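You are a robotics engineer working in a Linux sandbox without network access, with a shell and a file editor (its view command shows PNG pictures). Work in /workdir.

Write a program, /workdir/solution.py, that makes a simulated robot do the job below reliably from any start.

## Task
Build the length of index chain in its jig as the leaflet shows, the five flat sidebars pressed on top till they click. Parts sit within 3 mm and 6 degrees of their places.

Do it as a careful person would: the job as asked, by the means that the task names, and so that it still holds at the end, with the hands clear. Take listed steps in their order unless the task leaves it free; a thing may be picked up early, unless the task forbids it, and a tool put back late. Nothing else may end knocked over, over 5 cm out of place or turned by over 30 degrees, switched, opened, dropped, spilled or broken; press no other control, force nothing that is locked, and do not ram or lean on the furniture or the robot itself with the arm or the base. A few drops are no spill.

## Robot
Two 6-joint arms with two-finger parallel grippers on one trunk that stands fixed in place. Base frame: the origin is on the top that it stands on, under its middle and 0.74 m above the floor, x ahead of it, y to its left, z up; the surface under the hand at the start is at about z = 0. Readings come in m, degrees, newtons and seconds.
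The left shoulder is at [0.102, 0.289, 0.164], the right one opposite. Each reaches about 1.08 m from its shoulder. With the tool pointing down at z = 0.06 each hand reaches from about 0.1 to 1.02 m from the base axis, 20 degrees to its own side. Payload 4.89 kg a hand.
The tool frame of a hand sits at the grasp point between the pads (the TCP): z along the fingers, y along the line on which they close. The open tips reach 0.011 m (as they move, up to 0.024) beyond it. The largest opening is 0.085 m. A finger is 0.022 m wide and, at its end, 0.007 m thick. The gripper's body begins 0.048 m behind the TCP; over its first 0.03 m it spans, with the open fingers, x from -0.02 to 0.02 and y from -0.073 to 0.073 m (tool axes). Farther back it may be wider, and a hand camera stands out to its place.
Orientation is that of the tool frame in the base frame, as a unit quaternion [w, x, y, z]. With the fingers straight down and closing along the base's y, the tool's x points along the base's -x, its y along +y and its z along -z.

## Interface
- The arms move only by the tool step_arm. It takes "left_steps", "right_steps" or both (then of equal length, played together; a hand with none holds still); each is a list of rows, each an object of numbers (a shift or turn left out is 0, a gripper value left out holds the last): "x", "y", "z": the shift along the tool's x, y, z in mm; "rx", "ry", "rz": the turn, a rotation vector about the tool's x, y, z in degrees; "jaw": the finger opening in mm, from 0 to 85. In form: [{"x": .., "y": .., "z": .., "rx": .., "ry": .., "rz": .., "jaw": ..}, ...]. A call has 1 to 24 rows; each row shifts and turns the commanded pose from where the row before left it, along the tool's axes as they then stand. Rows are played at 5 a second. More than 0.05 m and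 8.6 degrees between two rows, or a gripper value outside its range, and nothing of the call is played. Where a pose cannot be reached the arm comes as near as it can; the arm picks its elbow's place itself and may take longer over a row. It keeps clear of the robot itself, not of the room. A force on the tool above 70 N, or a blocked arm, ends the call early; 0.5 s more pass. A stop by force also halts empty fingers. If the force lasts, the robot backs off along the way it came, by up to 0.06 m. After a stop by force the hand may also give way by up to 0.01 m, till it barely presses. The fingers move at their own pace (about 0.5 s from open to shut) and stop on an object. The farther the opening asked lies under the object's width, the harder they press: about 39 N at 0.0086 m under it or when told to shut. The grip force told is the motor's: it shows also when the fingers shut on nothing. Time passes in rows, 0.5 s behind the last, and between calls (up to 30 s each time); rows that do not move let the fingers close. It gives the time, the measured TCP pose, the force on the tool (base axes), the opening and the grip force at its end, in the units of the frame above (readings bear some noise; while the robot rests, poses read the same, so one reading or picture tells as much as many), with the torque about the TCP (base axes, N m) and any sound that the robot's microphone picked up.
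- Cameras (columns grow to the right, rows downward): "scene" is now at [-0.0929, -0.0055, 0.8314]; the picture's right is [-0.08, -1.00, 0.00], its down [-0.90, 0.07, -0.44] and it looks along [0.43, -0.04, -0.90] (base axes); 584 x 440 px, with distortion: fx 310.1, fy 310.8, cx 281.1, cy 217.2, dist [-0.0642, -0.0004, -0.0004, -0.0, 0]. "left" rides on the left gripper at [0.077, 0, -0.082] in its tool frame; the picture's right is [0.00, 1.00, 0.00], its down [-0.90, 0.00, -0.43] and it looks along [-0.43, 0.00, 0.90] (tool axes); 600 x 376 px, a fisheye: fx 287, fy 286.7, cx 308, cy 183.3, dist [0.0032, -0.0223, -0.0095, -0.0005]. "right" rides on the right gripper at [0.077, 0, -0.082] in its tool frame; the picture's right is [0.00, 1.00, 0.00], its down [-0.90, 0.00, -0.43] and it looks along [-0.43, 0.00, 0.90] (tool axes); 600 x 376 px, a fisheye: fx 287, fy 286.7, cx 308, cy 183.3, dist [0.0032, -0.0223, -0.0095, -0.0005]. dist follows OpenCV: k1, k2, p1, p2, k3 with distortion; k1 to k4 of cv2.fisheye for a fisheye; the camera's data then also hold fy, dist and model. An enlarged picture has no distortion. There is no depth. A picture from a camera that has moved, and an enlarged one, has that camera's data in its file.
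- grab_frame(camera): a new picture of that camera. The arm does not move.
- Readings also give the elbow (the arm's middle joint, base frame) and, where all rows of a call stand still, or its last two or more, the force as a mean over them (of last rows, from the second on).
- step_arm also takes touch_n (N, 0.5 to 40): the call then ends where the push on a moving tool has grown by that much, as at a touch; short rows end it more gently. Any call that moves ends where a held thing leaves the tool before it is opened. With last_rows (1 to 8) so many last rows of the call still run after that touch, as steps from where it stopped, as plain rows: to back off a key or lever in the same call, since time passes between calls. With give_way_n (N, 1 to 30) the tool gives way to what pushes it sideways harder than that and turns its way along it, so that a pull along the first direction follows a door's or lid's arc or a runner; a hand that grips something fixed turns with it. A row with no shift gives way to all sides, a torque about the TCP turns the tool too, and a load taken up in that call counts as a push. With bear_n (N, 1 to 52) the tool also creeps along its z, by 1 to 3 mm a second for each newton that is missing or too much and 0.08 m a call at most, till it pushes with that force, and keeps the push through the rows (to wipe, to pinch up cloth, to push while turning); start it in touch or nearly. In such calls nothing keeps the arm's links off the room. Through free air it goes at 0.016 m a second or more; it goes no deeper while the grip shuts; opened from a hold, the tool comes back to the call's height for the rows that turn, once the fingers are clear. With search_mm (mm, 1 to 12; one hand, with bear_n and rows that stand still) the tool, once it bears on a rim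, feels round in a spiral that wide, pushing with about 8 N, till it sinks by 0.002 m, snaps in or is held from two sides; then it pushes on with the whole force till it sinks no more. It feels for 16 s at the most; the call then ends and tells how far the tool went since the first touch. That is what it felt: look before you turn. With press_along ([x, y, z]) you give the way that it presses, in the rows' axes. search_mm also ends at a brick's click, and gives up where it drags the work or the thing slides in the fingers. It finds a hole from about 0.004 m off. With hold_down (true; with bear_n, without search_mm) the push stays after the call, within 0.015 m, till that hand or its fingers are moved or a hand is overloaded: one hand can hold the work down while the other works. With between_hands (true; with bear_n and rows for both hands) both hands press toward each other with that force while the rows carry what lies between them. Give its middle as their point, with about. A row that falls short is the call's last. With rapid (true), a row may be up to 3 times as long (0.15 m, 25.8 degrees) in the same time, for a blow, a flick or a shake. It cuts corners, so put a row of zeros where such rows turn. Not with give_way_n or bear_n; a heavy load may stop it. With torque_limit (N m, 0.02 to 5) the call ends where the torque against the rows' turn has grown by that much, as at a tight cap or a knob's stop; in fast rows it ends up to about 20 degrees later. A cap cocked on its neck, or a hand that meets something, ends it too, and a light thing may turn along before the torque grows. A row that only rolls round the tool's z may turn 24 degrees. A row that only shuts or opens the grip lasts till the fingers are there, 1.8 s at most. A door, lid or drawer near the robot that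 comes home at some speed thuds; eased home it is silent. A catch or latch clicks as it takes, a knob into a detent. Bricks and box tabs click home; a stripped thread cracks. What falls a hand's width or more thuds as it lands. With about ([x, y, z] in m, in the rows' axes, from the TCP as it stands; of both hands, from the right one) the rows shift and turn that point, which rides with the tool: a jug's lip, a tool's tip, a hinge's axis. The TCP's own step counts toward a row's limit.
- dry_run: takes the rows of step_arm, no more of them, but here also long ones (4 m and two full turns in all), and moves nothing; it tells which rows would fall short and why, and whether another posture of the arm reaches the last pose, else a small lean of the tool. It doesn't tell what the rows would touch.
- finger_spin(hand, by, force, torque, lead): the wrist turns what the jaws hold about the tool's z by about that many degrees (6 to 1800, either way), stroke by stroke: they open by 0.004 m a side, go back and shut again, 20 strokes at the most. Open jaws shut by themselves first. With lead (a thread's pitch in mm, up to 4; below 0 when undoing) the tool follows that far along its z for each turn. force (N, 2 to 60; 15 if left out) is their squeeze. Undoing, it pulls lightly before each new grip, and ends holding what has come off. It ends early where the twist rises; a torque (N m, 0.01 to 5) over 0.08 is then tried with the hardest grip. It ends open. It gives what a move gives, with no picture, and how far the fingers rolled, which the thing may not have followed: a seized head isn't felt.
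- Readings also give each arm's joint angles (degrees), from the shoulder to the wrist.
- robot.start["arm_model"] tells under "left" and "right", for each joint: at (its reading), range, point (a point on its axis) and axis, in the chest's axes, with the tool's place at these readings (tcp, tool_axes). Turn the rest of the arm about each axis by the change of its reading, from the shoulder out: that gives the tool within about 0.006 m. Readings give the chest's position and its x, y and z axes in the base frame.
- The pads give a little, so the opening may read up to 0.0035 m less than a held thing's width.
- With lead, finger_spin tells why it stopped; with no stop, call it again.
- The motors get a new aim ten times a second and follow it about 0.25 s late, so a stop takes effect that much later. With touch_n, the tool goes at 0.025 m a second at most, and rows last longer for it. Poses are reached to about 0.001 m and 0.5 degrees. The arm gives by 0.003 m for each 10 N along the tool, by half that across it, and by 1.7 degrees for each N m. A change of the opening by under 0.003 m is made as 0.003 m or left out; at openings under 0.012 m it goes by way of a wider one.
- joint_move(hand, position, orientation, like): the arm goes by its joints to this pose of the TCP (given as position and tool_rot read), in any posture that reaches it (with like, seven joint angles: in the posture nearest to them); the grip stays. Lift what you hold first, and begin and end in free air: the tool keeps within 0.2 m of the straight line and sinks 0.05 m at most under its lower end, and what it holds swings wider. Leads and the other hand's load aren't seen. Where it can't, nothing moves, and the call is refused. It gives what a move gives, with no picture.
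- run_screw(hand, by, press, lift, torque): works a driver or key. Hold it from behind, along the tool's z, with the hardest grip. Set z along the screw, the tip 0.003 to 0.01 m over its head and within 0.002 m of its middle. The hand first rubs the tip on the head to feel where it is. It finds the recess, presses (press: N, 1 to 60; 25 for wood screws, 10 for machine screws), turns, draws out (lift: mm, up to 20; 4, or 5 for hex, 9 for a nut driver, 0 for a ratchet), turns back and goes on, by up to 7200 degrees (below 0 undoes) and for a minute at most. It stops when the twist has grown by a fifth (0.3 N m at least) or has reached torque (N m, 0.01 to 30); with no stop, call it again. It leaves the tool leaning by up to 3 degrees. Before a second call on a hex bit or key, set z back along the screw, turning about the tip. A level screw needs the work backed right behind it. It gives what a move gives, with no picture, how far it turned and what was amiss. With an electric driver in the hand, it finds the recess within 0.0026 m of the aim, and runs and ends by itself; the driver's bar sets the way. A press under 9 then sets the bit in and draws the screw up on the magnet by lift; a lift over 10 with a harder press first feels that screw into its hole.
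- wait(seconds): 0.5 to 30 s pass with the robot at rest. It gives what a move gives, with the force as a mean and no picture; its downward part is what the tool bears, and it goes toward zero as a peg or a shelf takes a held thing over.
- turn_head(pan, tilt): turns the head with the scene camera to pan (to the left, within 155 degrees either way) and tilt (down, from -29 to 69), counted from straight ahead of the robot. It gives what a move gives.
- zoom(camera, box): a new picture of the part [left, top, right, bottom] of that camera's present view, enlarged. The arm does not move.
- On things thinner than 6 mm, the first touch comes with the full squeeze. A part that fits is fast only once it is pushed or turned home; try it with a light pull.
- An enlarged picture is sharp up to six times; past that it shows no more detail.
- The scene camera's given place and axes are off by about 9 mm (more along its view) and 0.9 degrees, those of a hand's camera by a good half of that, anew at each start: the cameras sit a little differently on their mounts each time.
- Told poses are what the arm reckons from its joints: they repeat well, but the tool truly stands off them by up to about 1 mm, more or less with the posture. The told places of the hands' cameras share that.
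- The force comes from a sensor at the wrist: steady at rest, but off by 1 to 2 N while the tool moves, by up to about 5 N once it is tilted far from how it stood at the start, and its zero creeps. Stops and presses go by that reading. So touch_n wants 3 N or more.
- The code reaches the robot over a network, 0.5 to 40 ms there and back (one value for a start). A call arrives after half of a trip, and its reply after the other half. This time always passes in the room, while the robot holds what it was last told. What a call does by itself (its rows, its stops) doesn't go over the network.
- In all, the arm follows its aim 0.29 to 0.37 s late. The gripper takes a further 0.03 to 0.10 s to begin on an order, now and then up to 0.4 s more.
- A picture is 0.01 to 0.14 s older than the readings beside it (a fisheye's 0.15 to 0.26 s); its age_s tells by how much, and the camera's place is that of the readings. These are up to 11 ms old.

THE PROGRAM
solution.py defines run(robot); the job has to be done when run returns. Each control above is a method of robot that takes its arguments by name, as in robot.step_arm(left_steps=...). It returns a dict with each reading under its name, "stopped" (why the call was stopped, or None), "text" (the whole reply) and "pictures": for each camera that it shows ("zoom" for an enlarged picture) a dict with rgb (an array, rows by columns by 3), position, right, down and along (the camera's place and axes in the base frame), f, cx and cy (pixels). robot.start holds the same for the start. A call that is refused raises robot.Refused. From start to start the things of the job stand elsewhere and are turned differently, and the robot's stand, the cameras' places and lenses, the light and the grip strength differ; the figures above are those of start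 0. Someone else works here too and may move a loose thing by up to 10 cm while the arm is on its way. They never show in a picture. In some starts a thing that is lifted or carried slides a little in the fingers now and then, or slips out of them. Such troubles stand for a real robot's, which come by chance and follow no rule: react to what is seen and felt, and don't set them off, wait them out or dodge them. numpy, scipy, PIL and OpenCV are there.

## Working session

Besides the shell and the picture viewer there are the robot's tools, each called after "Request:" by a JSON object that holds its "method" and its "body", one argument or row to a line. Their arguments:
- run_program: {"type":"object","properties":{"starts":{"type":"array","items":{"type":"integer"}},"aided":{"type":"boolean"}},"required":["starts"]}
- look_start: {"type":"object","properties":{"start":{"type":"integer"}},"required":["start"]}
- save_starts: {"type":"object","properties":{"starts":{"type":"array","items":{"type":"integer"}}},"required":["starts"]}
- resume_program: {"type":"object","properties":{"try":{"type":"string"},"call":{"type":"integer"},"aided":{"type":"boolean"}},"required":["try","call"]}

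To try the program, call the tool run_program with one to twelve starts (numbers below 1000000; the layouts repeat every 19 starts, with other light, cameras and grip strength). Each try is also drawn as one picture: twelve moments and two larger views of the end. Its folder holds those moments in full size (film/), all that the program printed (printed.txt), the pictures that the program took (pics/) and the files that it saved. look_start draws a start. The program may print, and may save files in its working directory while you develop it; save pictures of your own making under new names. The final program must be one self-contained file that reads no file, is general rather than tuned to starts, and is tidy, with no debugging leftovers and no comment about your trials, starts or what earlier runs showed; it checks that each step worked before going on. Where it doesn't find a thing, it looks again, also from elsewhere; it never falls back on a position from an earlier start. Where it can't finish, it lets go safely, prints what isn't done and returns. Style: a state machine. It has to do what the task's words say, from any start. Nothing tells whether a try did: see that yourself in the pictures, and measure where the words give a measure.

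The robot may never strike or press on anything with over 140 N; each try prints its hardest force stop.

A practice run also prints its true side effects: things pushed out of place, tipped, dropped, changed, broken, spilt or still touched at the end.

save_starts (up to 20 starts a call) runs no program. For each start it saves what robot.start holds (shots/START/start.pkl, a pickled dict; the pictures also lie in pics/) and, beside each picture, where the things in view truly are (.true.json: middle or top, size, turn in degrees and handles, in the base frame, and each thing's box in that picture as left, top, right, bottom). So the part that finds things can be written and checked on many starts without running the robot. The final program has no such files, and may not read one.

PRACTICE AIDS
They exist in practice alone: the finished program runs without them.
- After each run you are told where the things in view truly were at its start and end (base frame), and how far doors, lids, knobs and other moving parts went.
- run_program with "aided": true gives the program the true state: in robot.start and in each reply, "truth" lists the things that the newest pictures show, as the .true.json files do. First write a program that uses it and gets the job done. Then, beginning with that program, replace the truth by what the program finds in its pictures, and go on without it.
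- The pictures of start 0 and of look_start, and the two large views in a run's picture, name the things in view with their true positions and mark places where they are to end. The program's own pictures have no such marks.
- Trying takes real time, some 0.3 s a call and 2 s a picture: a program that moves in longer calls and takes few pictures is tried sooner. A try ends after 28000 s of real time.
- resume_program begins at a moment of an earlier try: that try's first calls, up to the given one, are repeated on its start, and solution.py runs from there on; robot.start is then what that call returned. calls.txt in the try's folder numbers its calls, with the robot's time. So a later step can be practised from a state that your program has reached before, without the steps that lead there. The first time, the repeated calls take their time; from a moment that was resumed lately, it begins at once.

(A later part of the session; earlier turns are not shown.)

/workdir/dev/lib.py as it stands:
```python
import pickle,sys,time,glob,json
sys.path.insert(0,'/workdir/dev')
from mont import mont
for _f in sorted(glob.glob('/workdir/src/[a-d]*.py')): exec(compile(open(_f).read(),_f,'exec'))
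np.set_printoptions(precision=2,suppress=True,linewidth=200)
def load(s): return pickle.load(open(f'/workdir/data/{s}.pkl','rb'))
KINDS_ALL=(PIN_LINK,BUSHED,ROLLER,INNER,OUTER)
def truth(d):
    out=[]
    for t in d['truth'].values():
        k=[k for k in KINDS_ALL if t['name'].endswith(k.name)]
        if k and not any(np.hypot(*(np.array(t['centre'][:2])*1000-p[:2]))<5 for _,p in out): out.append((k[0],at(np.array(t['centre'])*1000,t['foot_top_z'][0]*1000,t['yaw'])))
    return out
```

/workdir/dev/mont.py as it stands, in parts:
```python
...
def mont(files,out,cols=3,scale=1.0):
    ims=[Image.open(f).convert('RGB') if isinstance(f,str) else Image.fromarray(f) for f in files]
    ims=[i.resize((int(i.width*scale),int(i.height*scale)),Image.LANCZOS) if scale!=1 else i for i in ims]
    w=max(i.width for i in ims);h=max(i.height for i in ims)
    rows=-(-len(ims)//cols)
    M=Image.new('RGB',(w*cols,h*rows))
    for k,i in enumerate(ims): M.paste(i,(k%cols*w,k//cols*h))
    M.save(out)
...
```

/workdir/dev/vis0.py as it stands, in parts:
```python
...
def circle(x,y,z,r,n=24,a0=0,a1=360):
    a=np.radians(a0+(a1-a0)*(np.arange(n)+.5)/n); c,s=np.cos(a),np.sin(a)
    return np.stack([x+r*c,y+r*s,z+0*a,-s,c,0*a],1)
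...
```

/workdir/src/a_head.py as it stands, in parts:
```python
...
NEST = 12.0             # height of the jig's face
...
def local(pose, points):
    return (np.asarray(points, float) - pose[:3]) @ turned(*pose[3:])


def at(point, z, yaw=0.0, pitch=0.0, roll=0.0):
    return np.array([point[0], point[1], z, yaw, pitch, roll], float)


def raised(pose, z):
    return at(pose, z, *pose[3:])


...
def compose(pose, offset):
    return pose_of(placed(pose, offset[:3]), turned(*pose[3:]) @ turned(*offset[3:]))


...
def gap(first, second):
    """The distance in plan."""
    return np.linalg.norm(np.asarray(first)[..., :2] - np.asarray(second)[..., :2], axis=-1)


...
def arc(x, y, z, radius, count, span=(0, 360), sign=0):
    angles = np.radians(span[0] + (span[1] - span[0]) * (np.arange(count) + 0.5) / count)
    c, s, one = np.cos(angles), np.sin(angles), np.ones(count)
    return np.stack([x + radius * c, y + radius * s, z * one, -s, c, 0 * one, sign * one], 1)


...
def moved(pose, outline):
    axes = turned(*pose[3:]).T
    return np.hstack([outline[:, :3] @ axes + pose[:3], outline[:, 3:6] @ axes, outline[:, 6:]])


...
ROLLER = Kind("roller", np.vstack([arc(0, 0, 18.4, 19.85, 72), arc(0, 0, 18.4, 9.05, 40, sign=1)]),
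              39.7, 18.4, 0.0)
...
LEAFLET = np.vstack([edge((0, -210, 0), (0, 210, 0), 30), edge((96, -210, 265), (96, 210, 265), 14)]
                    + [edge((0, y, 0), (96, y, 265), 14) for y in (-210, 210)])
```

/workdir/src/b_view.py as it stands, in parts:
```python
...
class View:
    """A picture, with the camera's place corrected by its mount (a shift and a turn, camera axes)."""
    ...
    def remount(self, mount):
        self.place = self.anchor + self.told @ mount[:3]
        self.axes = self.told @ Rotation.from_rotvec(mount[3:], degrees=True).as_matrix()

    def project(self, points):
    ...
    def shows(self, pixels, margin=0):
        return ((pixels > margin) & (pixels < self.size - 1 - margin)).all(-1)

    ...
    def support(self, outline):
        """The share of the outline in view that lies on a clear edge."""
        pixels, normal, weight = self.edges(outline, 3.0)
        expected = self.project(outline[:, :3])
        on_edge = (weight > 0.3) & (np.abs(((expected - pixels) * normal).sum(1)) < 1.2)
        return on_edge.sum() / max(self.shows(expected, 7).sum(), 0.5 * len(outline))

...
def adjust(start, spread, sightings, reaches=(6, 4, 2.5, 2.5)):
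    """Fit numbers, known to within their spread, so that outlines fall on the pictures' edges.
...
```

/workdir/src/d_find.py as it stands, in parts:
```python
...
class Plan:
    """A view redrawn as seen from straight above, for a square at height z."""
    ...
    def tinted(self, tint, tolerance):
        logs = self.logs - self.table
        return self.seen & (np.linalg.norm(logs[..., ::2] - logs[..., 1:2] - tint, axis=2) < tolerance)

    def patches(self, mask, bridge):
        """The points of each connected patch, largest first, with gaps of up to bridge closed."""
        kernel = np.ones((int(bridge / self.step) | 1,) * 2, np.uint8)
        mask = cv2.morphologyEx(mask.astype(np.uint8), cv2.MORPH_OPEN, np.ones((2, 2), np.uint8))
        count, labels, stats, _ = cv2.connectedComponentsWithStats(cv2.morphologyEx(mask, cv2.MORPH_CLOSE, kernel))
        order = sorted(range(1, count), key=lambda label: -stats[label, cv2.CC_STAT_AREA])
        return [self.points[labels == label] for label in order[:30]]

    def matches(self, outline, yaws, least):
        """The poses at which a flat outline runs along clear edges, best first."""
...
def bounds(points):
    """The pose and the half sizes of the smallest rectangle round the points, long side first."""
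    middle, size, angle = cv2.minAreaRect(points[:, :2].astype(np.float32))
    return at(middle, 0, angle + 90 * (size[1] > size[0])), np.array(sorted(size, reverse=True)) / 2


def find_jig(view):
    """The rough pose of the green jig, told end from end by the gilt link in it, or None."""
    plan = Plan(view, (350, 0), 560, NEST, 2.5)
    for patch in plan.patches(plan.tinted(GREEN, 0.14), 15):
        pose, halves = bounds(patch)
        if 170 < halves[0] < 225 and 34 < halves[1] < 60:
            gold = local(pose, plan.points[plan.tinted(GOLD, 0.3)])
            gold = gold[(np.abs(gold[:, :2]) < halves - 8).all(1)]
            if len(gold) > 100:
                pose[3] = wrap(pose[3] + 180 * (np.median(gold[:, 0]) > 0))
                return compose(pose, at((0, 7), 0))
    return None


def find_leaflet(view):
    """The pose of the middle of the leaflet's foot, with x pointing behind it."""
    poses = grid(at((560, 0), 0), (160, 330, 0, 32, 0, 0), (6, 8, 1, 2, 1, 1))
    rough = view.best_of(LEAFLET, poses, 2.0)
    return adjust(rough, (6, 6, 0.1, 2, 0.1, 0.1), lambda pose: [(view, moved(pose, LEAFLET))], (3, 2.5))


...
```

```bash
cd /workdir; cat dev/exp3.py; cat dev/exp4.py; cat dev/mont.py; ls runs/011_start0 runs/011_start0/*/ | head -40
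```

```text
TRUTH=[{'name': 'pin link', 'centre': [0.518, 0.361, 0.022], 'size': [0.094, 0.03, 0.043], 'yaw': 5.0, 'tilt': 0, 'foot_top_z': [0.0, 0.043], 'box': [146, 155, 157, 184]}, {'name': 'bushed sidebar', 'centre': [0.332, 0.269, 0.014], 'size': [0.094, 0.03, 0.029], 'yaw': 116.0, 'tilt': 0, 'foot_top_z': [0.0, 0.029], 'box': [162, 210, 192, 231]}, {'name': 'chain roller', 'centre': [0.148, 0.292, 0.009], 'size': [0.04, 0.04, 0.018], 'yaw': 134.0, 'tilt': 0, 'foot_top_z': [0.0, 0.018]}, {'name': 'chain roller', 'centre': [0.473, 0.433, 0.009], 'size': [0.04, 0.04, 0.018], 'yaw': -155.0, 'tilt': 0, 'foot_top_z': [0.0, 0.018], 'box': [120, 177, 135, 192]}, {'name': 'bushed sidebar', 'centre': [0.466, 0.023, 0.014], 'size': [0.094, 0.03, 0.029], 'yaw': -10.0, 'tilt': 0, 'foot_top_z': [0.0, 0.029], 'box': [250, 160, 263, 188]}, {'name': 'chain roller', 'centre': [0.434, 0.268, 0.009], 'size': [0.04, 0.04, 0.018], 'yaw': 88.0, 'tilt': 0, 'foot_top_z': [0.0, 0.018], 'box': [171, 183, 186, 197]}, {'name': 'chain roller', 'centre': [0.197, 0.061, 0.009], 'size': [0.04, 0.04, 0.018], 'yaw': 153.0, 'tilt': 0, 'foot_top_z': [0.0, 0.018], 'box': [241, 249, 256, 264]}, {'name': 'bushed sidebar', 'centre': [0.158, -0.189, 0.014], 'size': [0.094, 0.03, 0.029], 'yaw': 83.0, 'tilt': 0, 'foot_top_z': [0.0, 0.029], 'box': [323, 256, 358, 268]}, {'name': 'chain roller', 'centre': [0.446, 0.154, 0.009], 'size': [0.04, 0.04, 0.018], 'yaw': -82.0, 'tilt': 0, 'foot_top_z': [0.0, 0.018], 'box': [208, 176, 222, 190]}, {'name': 'chain roller', 'centre': [0.523, 0.241, 0.009], 'size': [0.04, 0.04, 0.018], 'yaw': 73.0, 'tilt': 0, 'foot_top_z': [0.0, 0.018], 'box': [181, 159, 195, 172]}, {'name': 'inner sidebar', 'centre': [0.165, -0.354, 0.016], 'size': [0.094, 0.03, 0.005], 'yaw': -96.0, 'tilt':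 0, 'foot_top_z': [0.014, 0.019], 'box': [382, 247, 417, 258]}, {'name': 'inner sidebar', 'centre': [0.225, -0.36, 0.016], 'size': [0.094, 0.03, 0.005], 'yaw': -96.0, 'tilt': 0, 'foot_top_z': [0.014, 0.019], 'box': [379, 228, 413, 238]}, {'name': 'inner sidebar', 'centre': [0.284, -0.366, 0.016], 'size': [0.094, 0.03, 0.005], 'yaw': -96.0, 'tilt': 0, 'foot_top_z': [0.014, 0.019], 'box': [378, 209, 409, 218]}, {'name': 'outer sidebar', 'centre': [0.344, -0.372, 0.016], 'size': [0.094, 0.03, 0.005], 'yaw': -96.0, 'tilt': 0, 'foot_top_z': [0.014, 0.019], 'box': [375, 190, 406, 200]}, {'name': 'outer sidebar', 'centre': [0.404, -0.378, 0.016], 'size': [0.094, 0.03, 0.005], 'yaw': -96.0, 'tilt': 0, 'foot_top_z': [0.014, 0.019], 'box': [372, 174, 403, 183]}, {'name': 'chain leaflet', 'centre': [0.647, -0.017, 0.133], 'size': [0.42, 0.193, 0.265], 'yaw': -91.0, 'tilt': 0, 'foot_top_z': [0.0, 0.265], 'box': [182, 47, 335, 157]}]

np.set_printoptions(precision=2,suppress=True,linewidth=200)
def calibrate(arm,guess):
    views=[];roughs=[]
    model=np.vstack([JIG_MARKS,JIG_RIM])
    for x,yaw in((60,0),(0,90),(0,180)):
        arm.go(at(placed(guess,[x,0,0]),115,guess[3]+yaw),jaw=85)
        v=arm.look(box(at(placed(guess,[{0:40,90:30,180:50}[yaw],0,0]),0,guess[3]),110,50,20)); views.append(v)
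        roughs.append(v.best_of(model[::2],grid(guess,(12,12,9,2,0),(1.5,1.5,3,1,1)),2.5))
    roughs=[adjust(r,(3,3,3,1,.5),lambda p:[(v,moved(p,JIG_MARKS))]) for v,r in zip(views,roughs)]
    print(np.array(roughs),[v.support(moved(p,JIG_MARKS)) for v,p in zip(views,roughs)])
    targets=[v.project(moved(p,JIG_MARKS)[:,:3]) for v,p in zip(views,roughs)]
    m0=arm.mount.copy()
    def sight(n):
        for v in views: v.remount(n[:6])
        return [(v,moved(at(n[6:],0,n[8]),JIG_MARKS)) for v in views]
    start=np.concatenate([m0,guess[[0,1,3]]]); spread=np.array([6,6,6,.6,.6,.6,20,20,3])
    n=start+spread*least_squares(lambda t:np.concatenate([((v.project(o[:,:3])-q)*v.shows(q)[:,None]).ravel() for (v,o),q in zip(sight(start+t*spread),targets)]+[t]),np.zeros(9)).x
    n=adjust(n,spread,sight,(3,2.5))
    arm.mount=n[:6]; arm.jig=at(n[6:],0,n[8]); print('cal',arm.name,n[:6]-m0,arm.jig,[v.support(o) for v,o in sight(n)])
def fit_held(arm,kind,guess):
    tool=arm.pose()
    def world(p): return np.concatenate([placed(tool,p[:3]),Rotation.from_matrix(turned(*tool[3:])@turned(*p[3:])).as_euler('ZYX',degrees=True)])
    w=world(guess)
    view=arm.look(box(w,kind.half+kind.width/2+10,kind.width/2+5,kind.height))
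    poses=[world(p) for p in grid(guess,(6,0,4,0,6,0),(1,1,1,1,2,1))]
    r=view.best_of(kind.outline[::2],poses,2.5)
    rough=np.concatenate([local(tool,r[:3]),[0,r[4]-tool[4],0]])
    p=adjust(rough,(3,1,3,1 if kind.half else .01,3,1),lambda p:[(view,moved(world(p),kind.outline))])
    print('  held',p,'support',view.support(moved(world(p),kind.outline)))
    return p
def run(robot):
    import pickle
    s0=pickle.load(open('/workdir/shots/0/start.pkl','rb')); now=robot.start; robot.start=s0
    link=Link(robot); R,L=Arm(link,'right'),Arm(link,'left'); link.call('wait',seconds=0.5); R.aim=R.pose(); L.aim=L.pose()
    truth=TRUTH; jig=at([340,-20],0,-90)
    def park(a):
        a.rise(250); g=at(a.base[:2]+420*unit(-a.side*150),300,-a.side*150); p=a.path(a.aim,g,True); assert a.can_follow(p); a.follow(p)
    def unpark(a):
        g=at([400,-a.side*300],200,0); p=a.path(a.aim,g,True); assert a.can_follow(p); a.follow(p)
    L.mount=L.mount+np.array([-0.26, 1.24, -6.39, 0.37, 0.05, -0.02]); L.jig=np.array([339.56, -20.05, 0.0, -89.99, 0.0])
    R.mount=R.mount+np.array([0.82, -1.96, 1.11, -0.46, -0.01, -0.26]); R.jig=np.array([340.31, -20.6, 0.0, -89.98, 0.0])
    todo={k:[t for t in truth if t['name'].endswith(k.name)] for k in(PIN_LINK,BUSHED,ROLLER,INNER,OUTER)}
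    def do(arm,kind,t,x,seat,entry):
        print(kind.name,t['centre'],'t',link.readings['time_s'])
        z0=RAIL if kind in(INNER,OUTER) else 0
        part=at(np.array(t['centre'])*1000,z0,t['yaw'])
        yaws=[part[3],part[3]+180] if kind.half else [arm.frame(part)[1]+k for k in(0,45,-45,90,-90)]
        yaws.sort(key=lambda y:abs(arm.twist(at(part,0,y))))
        jaw=kind.width+12
        for y in yaws:
            p=arm.path(arm.aim,at(part,105,y))
            if arm.can_follow(p+[at(part,25+z0,y)]): break
        else: print('NO WAY'); return
        arm.follow(p+arm.path(p[-1],at(part,80,y)),jaw)
        v=arm.look(box(part,kind.half+kind.width/2+10,kind.width/2+10,kind.height))
        pose,sup=fit_resting(v,kind,part,6,4); print('  seen',pose,sup)
        if kind.half: y=y+wrap(pose[3]-y,180)
        arm.home_in(at(pose,z0+tip_reach(jaw)+max(kind.height*0,25),y),.6)
        if z0: t=arm.lower(z0-3+tip_reach(jaw),4)
        elif kind is ROLLER: t=arm.lower(3+tip_reach(jaw),4)
        else: t=arm.lower(-4+tip_reach(jaw),4,slow_from=tip_reach(jaw)+5)
        print('  touch',t,'tip',arm.pose()[2]-tip_reach(jaw),arm.reading('ft_force'))
        if t: arm.play([arm.aim[:5]+at([0,0],1.4,0)])
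        arm.set_jaw(0); print('  grip',arm.opening(),arm.reading('grasp_force'),arm.reading('ft_force'))
        held=np.concatenate([local(arm.pose(),pose[:3]),[0,0,0]])
        arm.rise(100)
        tgt=placed(arm.jig,[x,0,0])
        y=min((arm.jig[3],arm.jig[3]+180),key=lambda y:abs(arm.twist(at(tgt,0,y))))
        arm.follow(arm.path(arm.aim,at(tgt,100,y))+[at(tgt,max(entry,55)+6-held[2],y)])
        print('  guess',held,arm.opening()); held=fit_held(arm,kind,held)
        def tool_for(z):
            g=at(tgt,z,y-held[3],-held[4]); g[:3]-=turned(*g[3:])@held[:3]; return g
        arm.home_in(tool_for(entry+2.5)); print('  hover err',arm.pose()[:5]-tool_for(entry+2.5))
        t=arm.lower(tool_for(seat-2)[2],7,slow_from=999)
        print('  insert',t,'bottom',arm.pose()[2]+held[2],'seat',seat,arm.reading('ft_force'),arm.reading('ft_torque'),arm.pose()[:2]-tool_for(0)[:2],[l for l in link.readings['text'].split('\n') if 'sound' in l or 'hear' in l or 'click' in l])
        arm.set_jaw(kind.width+10); arm.rise(100)
        v=arm.look(box(at(tgt,seat,y),kind.half+kind.width/2+15,kind.width/2+15,kind.height))
        pose,sup=fit_resting(v,kind,at(tgt,seat+1,y),3,2,4,3); print('  placed',local(arm.jig,pose[:3])-[x,0,seat],wrap(pose[3]-y,180),pose[4:],sup)
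        if z0:
            arm.go(at(tgt,seat+PLATE+24+12,y),jaw=0); arm.set_jaw(0)
            t=arm.lower(seat+PLATE+24-2,5); print('  on top',t,arm.pose()[2]-24-PLATE-seat)
            for f in(10,20,30,40,50):
                rep=arm.play([arm.aim]*8,bear_n=f); print('  bear',f,arm.pose()[2]-24-PLATE-seat,arm.reading('ft_force'),rep['stopped'],[l for l in rep['text'].split('\n') if not l.startswith(('left','right','chest','head','time'))],{k:rep[k] for k in rep if not k.startswith(('left','right','chest','head','time','text','pictures','truth'))})
            link.call('step_arm',**{arm.name+'_steps':[{'z':-15},{'z':-15},{},{}]}); arm.aim[2]=arm.pose()[2]; arm.rise(100,jaw=50)
            v=arm.look(box(at(tgt,seat,y),kind.half+kind.width/2+15,kind.width/2+15,kind.height))
            pose,sup=fit_resting(v,kind,at(tgt,seat+1,y),3,2,4,3); print('  pressed',local(arm.jig,pose[:3])-[x,0,seat],wrap(pose[3]-y,180),pose[4:],sup)
    park(R); unpark(L)
    for t,x in zip(todo[INNER],(0,-127,127)): do(L,INNER,t,x,NEST+BUSH,NEST+PIN)
    for t,x in zip(todo[OUTER],(-PITCH,PITCH)): do(L,OUTER,t,x,NEST+BUSH+PLATE,NEST+PIN)
    L.rise(200); L.look(box(L.jig,190,50,50))

import re
def run(robot):
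    link=Link(robot); R,L=Arm(link,'right'),Arm(link,'left')
    for a in (R,L): a.rise(335)
    R.follow(R.path(R.aim,R.around(420,0,400),True))
    p=R.path(R.aim,R.around(500,-152,600),True); print(R.can_follow(p)); R.follow(p); print(R.reading('joint angles'),R.reading('elbow'))
    link.call('turn_head',pan=-130,tilt=30); link.call('grab_frame',camera='scene');link.call('turn_head',pan=130,tilt=30); link.call('grab_frame',camera='scene'); link.call('turn_head',pan=0,tilt=66); link.call('grab_frame',camera='scene')
    L.follow(L.path(L.aim,L.around(420,0,335),True)); L.follow(L.path(L.aim,at([330,-150],330,-90),True))
    def test(a,g,jaw=None,back=(70,)):
        h=[compose(g,at([0,0],b)) for b in back]
        p=a.path(a.aim,h[0]); p=p[:-1][::3]+h+[g]
        rows=rows_through([a.aim]+p)
        if jaw: rows[0]['jaw']=jaw
        txt=link.call('dry_run',**{a.name+'_steps':rows})['text']
        m=re.search(r'\(row (\d+): (?:the arm would meet )?([^;]*); short by ([\d.]+) m and ([\d.]+)',txt)
        return f'{len(p)-int(m[1])}{m[2][4:6]}{float(m[3])*1000:.0f}' if m else 'OK'
    for jaw,real in((42,False),(42,True),(0,True)):
        if real: L.set_jaw(jaw)
        print('jaw',jaw,real)
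        for b in(-30,-10,30,60):
            print(' radial closing',b,[(r,test(L,at(R.base[:2]+r*unit(b),35,b+90),jaw)) for r in(120,135,150,165,180)])
        print(' tangential closing',[(r,test(L,at(R.base[:2]+r*unit(0),35,180),jaw)) for r in(100,110,120,135)])
    L.set_jaw(42)
    for xy,yaw in(((165,-354),84),((201,-444),86),((226,-520),108),((84,12),79)):
        for y in(yaw,yaw-180):
          for sh in(0,25):
            print(xy,y,sh,[(p,r,test(L,compose(at(np.array(xy)+sh*unit(yaw),13 if xy[0]>100 else 0,y,p*(1 if y==yaw else -1),r*(1 if y==yaw else -1)),at([0,0],23)))) for p in(0,15,30) for r in(0,5,10)])
import sys, numpy as np
from PIL import Image
def mont(files,out,cols=3,scale=1.0):
    ims=[Image.open(f).convert('RGB') if isinstance(f,str) else Image.fromarray(f) for f in files]
    ims=[i.resize((int(i.width*scale),int(i.height*scale)),Image.LANCZOS) if scale!=1 else i for i in ims]
    w=max(i.width for i in ims);h=max(i.height for i in ims)
    rows=-(-len(ims)//cols)
    M=Image.new('RGB',(w*cols,h*rows))
    for k,i in enumerate(ims): M.paste(i,(k%cols*w,k//cols*h))
    M.save(out)
if __name__=='__main__':
    mont(sys.argv[4:],sys.argv[1],int(sys.argv[2]),float(sys.argv[3]))
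runs/011_start0:
calls.txt
film
film.png
pics
printed.txt
rec.pkl
solution.py

runs/011_start0/film/:
00_360s.png
01_379s.png
02_400s.png
03_400s.png
04_421s.png
05_444s.png
06_468s.png
07_494s.png
08_522s.png
09_522s.png
10_550s.png
11_550s.png

runs/011_start0/pics/:
244_zoom.json
244_zoom.png
258_zoom.json
258_zoom.png
264_zoom.json
264_zoom.png
270_zoom.json
270_zoom.png
282_zoom.json
282_zoom.png
285_zoom.json
285_zoom.png
291_zoom.json
291_zoom.png
301_zoom.json
301_zoom.png
```

View /workdir/start0/pics/000_scene.png

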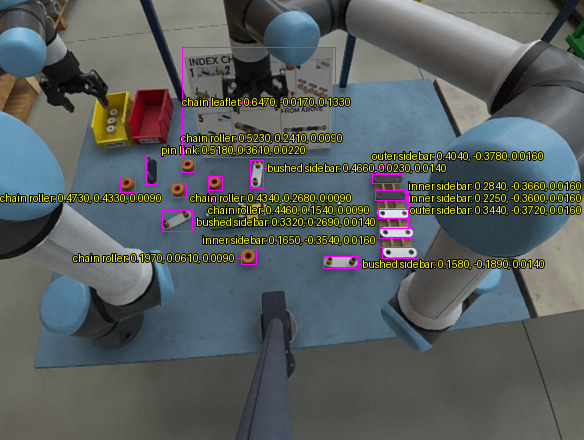

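```bash
cd /workdir; cat > tmp/t1.py <<'E'
exec(open('/workdir/dev/lib.py').read())
ims=[]
for s in (0,2,3,4,5,6):
    d=load(s)
    ims.append([p for n,p,_,_ in d['pics'] if n=='scene'][0]['rgb'])
mont(ims,'tmp/a.png',3)
d=load(2)
print([(n,p['rgb'].shape) for n,p,_,_ in d['pics']])
mont([p['rgb'] for n,p,_,_ in d['pics'] if n=='tile'],'tmp/b.png',3)
print(set(t['name'] for t in d['truth'].values()))
E
python3 tmp/t1.py
```

```text
[('right', (376, 600, 3)), ('right', (376, 600, 3)), ('right', (376, 600, 3)), ('left', (376, 600, 3)), ('left', (376, 600, 3)), ('left', (376, 600, 3)), ('scene', (440, 584, 3)), ('tile', (443, 584, 3)), ('tile', (443, 584, 3)), ('tile', (443, 584, 3)), ('tile', (443, 584, 3)), ('tile', (443, 584, 3)), ('tile', (443, 584, 3))]
{'inner sidebar', 'sidebar rest', 'parts bin', 'spacer', 'chain leaflet', 'bushed sidebar', 'outer sidebar', 'pin link', 'chain roller'}
```

View /workdir/tmp/a.png

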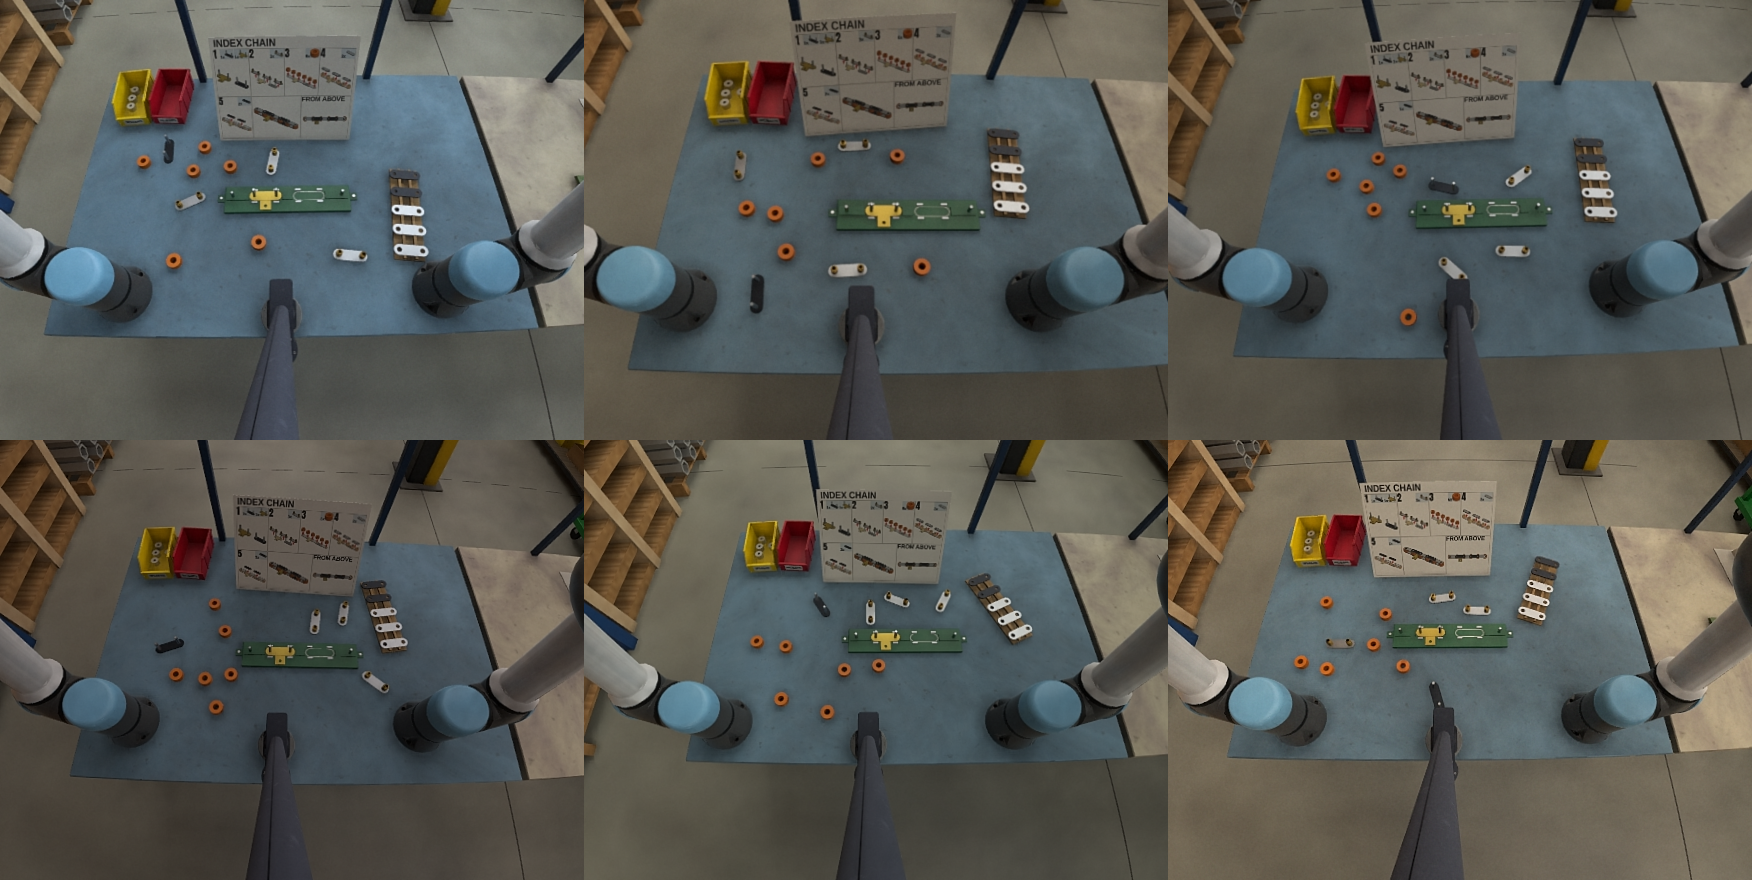

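View /workdir/tmp/b.png

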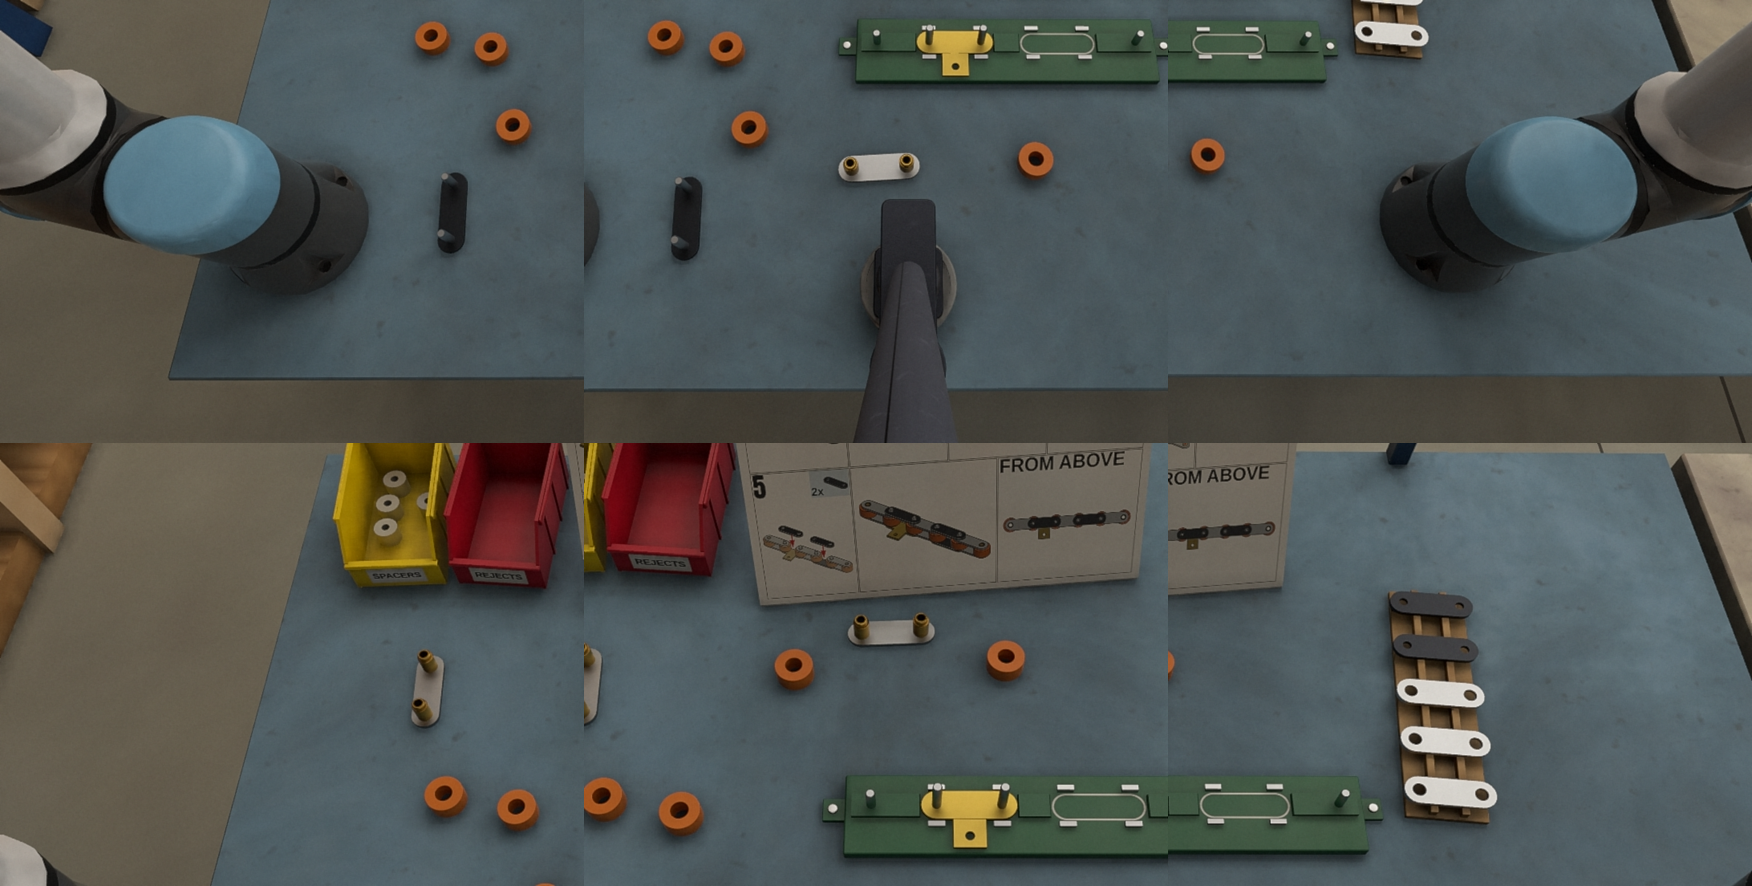

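```bash
cd /workdir; cat > tmp/t2.py <<'E'
exec(open('/workdir/dev/lib.py').read())
for s in range(19):
    d=load(s)
    v=View([p for n,p,_,_ in d['pics'] if n=='scene'][0],np.zeros(6))
    plan = Plan(v, (350, 0), 560, NEST, 2.5)
    out=[]
    for patch in plan.patches(plan.tinted(GREEN, 0.14), 15)[:2]:
        pose, halves = bounds(patch)
        gold = local(pose, plan.points[plan.tinted(GOLD, 0.3)])
        gold = gold[(np.abs(gold[:, :2]) < halves - 8).all(1)]
        out.append((pose[[0,1,3]].round(),halves.round(),len(gold)))
    print(s,out,plan.table)
E
python3 tmp/t2.py
```

```text
0 [(array([330., -10.,  91.]), array([198.,  44.]), 605), (array([368.,  52.,  90.]), array([22.,  2.]), 0)] [4.52 4.74 4.87]
1 [(array([ 331., -124.,   90.]), array([201.,  44.]), 614)] [4.37 4.57 4.7 ]
2 [(array([ 279., -179.,   89.]), array([119.,  43.]), 101), (array([279.,  31.,  90.]), array([61., 41.]), 86)] [4.41 4.56 4.62]
3 [(array([284., -81.,  91.]), array([196.,  43.]), 581)] [4.38 4.55 4.63]
4 [(array([281., -55.,  89.]), array([200.,  44.]), 591)] [4.23 4.38 4.47]
5 [(array([ 332., -125.,   90.]), array([197.,  42.]), 572), (array([370., -61.,  90.]), array([16.,  2.]), 0)] [4.39 4.57 4.64]
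6 [(array([349.,   2.,  90.]), array([202.,  44.]), 598)] [4.6  4.73 4.77]
7 [(array([344., -16.,  91.]), array([204.,  43.]), 577)] [4.42 4.66 4.82]
8 [(array([ 362., -105.,   91.]), array([203.,  45.]), 628), (array([401., -45.,  90.]), array([22.,  4.]), 0)] [4.42 4.59 4.64]
9 [(array([ 332., -188.,   90.]), array([122.,  42.]), 113), (array([331.,  16.,  90.]), array([59., 41.]), 93)] [4.48 4.75 4.93]
10 [(array([350.,  -9.,  89.]), array([204.,  45.]), 635)] [4.36 4.44 4.5 ]
11 [(array([ 353., -126.,   91.]), array([194.,  44.]), 593), (array([391., -65.,  90.]), array([18.,  1.]), 0)] [4.49 4.68 4.76]
12 [(array([ 339., -120.,   90.]), array([200.,  44.]), 619)] [4.37 4.49 4.55]
13 [(array([ 295., -119.,   90.]), array([201.,  44.]), 618)] [4.45 4.6  4.66]
14 [(array([321., -68.,  90.]), array([190.,  43.]), 592), (array([361.,  -5.,  90.]), array([15.,  1.]), 0)] [4.42 4.58 4.62]
15 [(array([ 349., -169.,   90.]), array([144.,  44.]), 448), (array([345.,  29.,  90.]), array([64., 42.]), 84)] [4.48 4.62 4.69]
16 [(array([ 296., -114.,   90.]), array([201.,  44.]), 596)] [4.28 4.41 4.48]
17 [(array([278.,  28.,  90.]), array([195.,  42.]), 561)] [4.38 4.56 4.64]
18 [(array([226., 186.,  91.]), array([201.,  43.]), 564)] [4.51 4.67 4.8 ]
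```

```bash
cd /workdir; sed -i 's/    for patch in plan.patches(plan.tinted(GREEN, 0.14), 15):/    for patch in plan.patches(plan.tinted(GREEN, 0.14) | plan.tinted(GOLD, 0.3), 10):/' src/d_find.py
cat > tmp/t3.py <<'E'
exec(open('/workdir/dev/lib.py').read())
mounts={}
ring=np.vstack([arc(0,0,0,19.85,72)])
for s in range(19):
    d=load(s); T=truth(d)
    v=View([p for n,p,_,_ in d['pics'] if n=='scene'][0],np.zeros(6))
    tiles=[(View(p,np.zeros(6)),xy) for n,p,xy,_ in d['pics'] if n=='tile']
    obs=[]
    for tv,xy in tiles:
        plan=Plan(tv,xy,300,18.4,1.5)
        for sc,p in plan.matches(ring,[0],0.85):
            c=[q for k,q in T if k is ROLLER and gap(p,q)<48]
            if len(c)==1: obs.append((tv,tv.project(p[:3]),raised(c[0],18.4)[:3]))
    def err(m):
        out=[]
        for tv,px,q in obs:
            tv.remount(m); out.append(tv.project(q)-px)
        return np.append(out,m/[9,9,9,.9,.9,.9]*.7)
    m=least_squares(err,np.zeros(6),loss='soft_l1').x
    def sight(m):
        out=[]
        for tv,xy in tiles:
            tv.remount(m)
            o=[moved(q,k.outline) for k,q in T if tv.shows(tv.project(q[:3]),30)]
            if o: out.append((tv,np.vstack(o)))
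        return out
    for sp in (8,4,2.5):
      m=adjust(m,[9,9,9,.9,.9,.9],sight,(sp,sp))
    v.remount(m); mounts[s]=m
    j=find_jig(v)
    lf=[t for t in d['truth'].values() if 'leaflet' in t['name']][0]
    print(s,len(obs),m,[round(tv.support(o),2) for tv,o in sight(m)],j if j is None else j[[0,1,3]],lf['centre'],lf['size'],lf['yaw'])
pickle.dump(mounts,open('data/mounts.pkl','wb'))
E
time python3 tmp/t3.py
```

```text
0 9 [11.36 -2.25 10.05  0.13 -0.59  1.04] [np.float64(0.98), np.float64(0.91), np.float64(0.93), np.float64(0.86), np.float64(0.85), np.float64(0.99)] [339.5 -12.5 -90. ] [0.647, -0.017, 0.133] [0.42, 0.193, 0.265] -91.0
1 12 [-3.71 -3.63 10.54 -0.05 -0.26 -0.33] [np.float64(1.0), np.float64(0.76), np.float64(0.97), np.float64(0.93), np.float64(0.99)] [ 339.5 -115.   -90. ] [0.682, -0.069, 0.133] [0.42, 0.193, 0.265] -78.0
2 12 [ 1.18  3.    5.42  0.47  0.49 -0.14] [np.float64(0.98), np.float64(0.92), np.float64(1.0), np.float64(0.87), np.float64(0.9), np.float64(0.99)] [ 290.75 -111.25  -90.  ] [0.652, -0.034, 0.133] [0.42, 0.193, 0.265] -84.0Traceback (most recent call last):
  File "/workdir/tmp/t3.py", line 31, in <module>
    lf=[t for t in d['truth'].values() if 'leaflet' in t['name']][0]
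       ~~~~~~~~~~~~~~~~~~~~~~~~~~~~~~~~~~~~~~~~~~~~~~~~~~~~~~~~~~^^^
IndexError: list index out of range

real	0m5.587s
user	0m8.977s
sys	0m0.205s
```

```bash
cd /workdir; grep -l leaflet shots/*/pics/*.true.json | cut -d/ -f2 | sort -un | tr '\n' ' '; grep -h -i "leaflet" runs/01[34]_start*/printed.txt | head -30; ls runs/013_start3; cat runs/013_start3/printed.txt | head -30
```

```text
0 1 2 4 5 6 7 9 12 13 14 15 16 17 18 calls.txt
data.pkl
film
film.png
pics
printed.txt
solution.py
bushed sidebar [118.  12.  47.] [436, 412] [('r', 47, (0, 0)), ('r', 227, (0, 0)), ('l', 47, (0, 0)), ('l', 227, (0, 0))]
roller [ -2. 126. -20.] [549, 301] [('r', 0, (15, 0)), ('r', 45, (15, 0)), ('r', 90, (15, 0)), ('r', 315, (15, 0)), ('l', 0, (0, 0)), ('l', 45, (0, 0)), ('l', 90, (0, 0)), ('l', 135, (0, 0)), ('l', 180, (0, 0)), ('l', 225, (0, 0)), ('l', 270, (0, 0)), ('l', 315, (0, 0))]
```

```bash
cd /workdir; python3 - <<'E'
s=open('tmp/t3.py').read()
s=s.replace("""    lf=[t for t in d['truth'].values() if 'leaflet' in t['name']][0]
""","""    lf=([t for t in d['truth'].values() if 'leaflet' in t['name']]+[dict(centre=0,size=0,yaw=0)])[0]
""").replace("[round(tv.support(o),2) for","[round(float(tv.support(o)),2) for")
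open('tmp/t3.py','w').write(s)
E
time python3 tmp/t3.py
cat > tmp/t4.py <<'E'
exec(open('/workdir/dev/lib.py').read())
M=pickle.load(open('data/mounts.pkl','rb'))
ims=[]
for s in (0,1,2,3,8,10,11,18):
    d=load(s)
    v=View([p for n,p,_,_ in d['pics'] if n=='scene'][0],M[s])
    lf=[t for t in d['truth'].values() if 'leaflet' in t['name']]
    im=cv2.resize(v.image,None,fx=2.5,fy=2.5,interpolation=cv2.INTER_CUBIC).clip(0,255).astype(np.uint8)
    def draw(p,c):
        for q in v.project(moved(p,LEAFLET)[:,:3]): cv2.circle(im,tuple(((q+.5)*2.5-.5).round().astype(int)),1,c,-1)
    if lf:
        t=lf[0]; p=compose(at(np.array(t['centre'])*1000,0,t['yaw']+90),at((-96.5,0),0)); draw(p,(255,0,0))
    draw(find_leaflet(v),(0,255,0))
    ims.append(im[0:480,400:1020])
mont(ims,'tmp/a.png',3)
E
python3 tmp/t4.py
```

```text
0 9 [11.36 -2.25 10.05  0.13 -0.59  1.04] [0.98, 0.91, 0.93, 0.86, 0.85, 0.99] [339.5 -12.5 -90. ] [0.647, -0.017, 0.133] [0.42, 0.193, 0.265] -91.0
1 12 [-3.71 -3.63 10.54 -0.05 -0.26 -0.33] [1.0, 0.76, 0.97, 0.93, 0.99] [ 339.5 -115.   -90. ] [0.682, -0.069, 0.133] [0.42, 0.193, 0.265] -78.0
2 12 [ 1.18  3.    5.42  0.47  0.49 -0.14] [0.98, 0.92, 1.0, 0.87, 0.9, 0.99] [ 290.75 -111.25  -90.  ] [0.652, -0.034, 0.133] [0.42, 0.193, 0.265] -84.0
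3 11 [ -4.9  -11.1   -5.45  -0.63  -0.98   1.11] [1.0, 0.81, 0.84, 1.0, 0.91, 0.93] [290.75 -61.25 -90.  ] 0 0 0
4 8 [-2.8  -2.05  5.47 -0.    0.79 -1.2 ] [1.0, 1.0, 0.68, 0.87, 0.83, 0.94] [292.   -63.75 -90.  ] [0.625, -0.06, 0.133] [0.42, 0.193, 0.265] -93.0
5 12 [ 0.92 -0.82 -9.54 -0.02 -0.63  0.22] [1.0, 1.0, 1.0, 0.83, 0.94] [ 339.5  -118.75  -90.  ] [0.667, -0.049, 0.133] [0.42, 0.193, 0.265] -91.0
6 13 [ 8.83  1.04  0.22 -0.76  0.47  0.31] [1.0, 0.94, 0.94, 0.83, 0.99] [340.75 -13.75 -90.  ] [0.673, 0.044, 0.133] [0.42, 0.193, 0.265] -89.0
7 13 [-0.57  2.98  5.88 -0.31 -0.05  0.57] [1.0, 0.94, 0.93, 0.84, 0.99] [342.   -16.25 -90.  ] [0.655, -0.031, 0.133] [0.42, 0.193, 0.265] -92.0
8 8 [-6.04  1.06  7.58 -1.36  0.88  0.78] [0.99, 1.0, 0.96, 0.85, 0.88] [ 340.75 -115.    -90.  ] 0 0 0Traceback (most recent call last):
  File "/workdir/tmp/t3.py", line 28, in <module>
    m=adjust(m,[9,9,9,.9,.9,.9],sight,(sp,sp))
  File "/workdir/src/b_view.py", line 113, in adjust
    scaled = least_squares(errors, scaled, max_nfev=12).x
             ~~~~~~~~~~~~~^^^^^^^^^^^^^^^^^^^^^^^^^^^^^
    return func(*args, **kwargs)
    result = trf(vector_fun.fun, vector_fun.jac, x0, f0, J0, lb, ub, ftol, xtol,
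                 gtol, max_nfev, x_scale, loss_function, tr_solver,
                 tr_options.copy(), verbose, callback=callback_wrapped)
    return trf_no_bounds(
        fun, jac, x0, f0, J0, ftol, xtol, gtol, max_nfev, x_scale,
        loss_function, tr_solver, tr_options, verbose, callback=callback)
    f_new = fun(x_new)
    self._update_fun()
    ~~~~~~~~~~~~~~~~^^
    self.f = self.fun_wrapped(xp_copy(self.x))
             ~~~~~~~~~~~~~~~~^^^^^^^^^^^^^^^^^
    return np.atleast_1d(self.fun(x))
                         ~~~~~~~~^^^
    return self.f(x, *self.args, **self.kwargs)
           ~~~~~~^^^^^^^^^^^^^^^^^^^^^^^^^^^^^^
  File "/workdir/src/b_view.py", line 109, in errors
    misses = np.concatenate([view.misses(outline, found) for (view, outline), found
                             ~~~~~~~~~~~^^^^^^^^^^^^^^^^
  File "/workdir/src/b_view.py", line 68, in misses
    return ((self.project(outline[:, :3]) - pixels) * normal).sum(1) * weight
             ~~~~~~~~~~~~~~~~~~~~~~~~~~~~~^~~~~~~~
ValueError: operands could not be broadcast together with shapes (348,2) (180,2) 

real	0m11.545s
user	0m19.282s
sys	0m0.185s
Traceback (most recent call last):
  File "/workdir/tmp/t4.py", line 2, in <module>
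    M=pickle.load(open('data/mounts.pkl','rb'))
                  ~~~~^^^^^^^^^^^^^^^^^^^^^^^^
FileNotFoundError: [Errno 2] No such file or directory: 'data/mounts.pkl'
```

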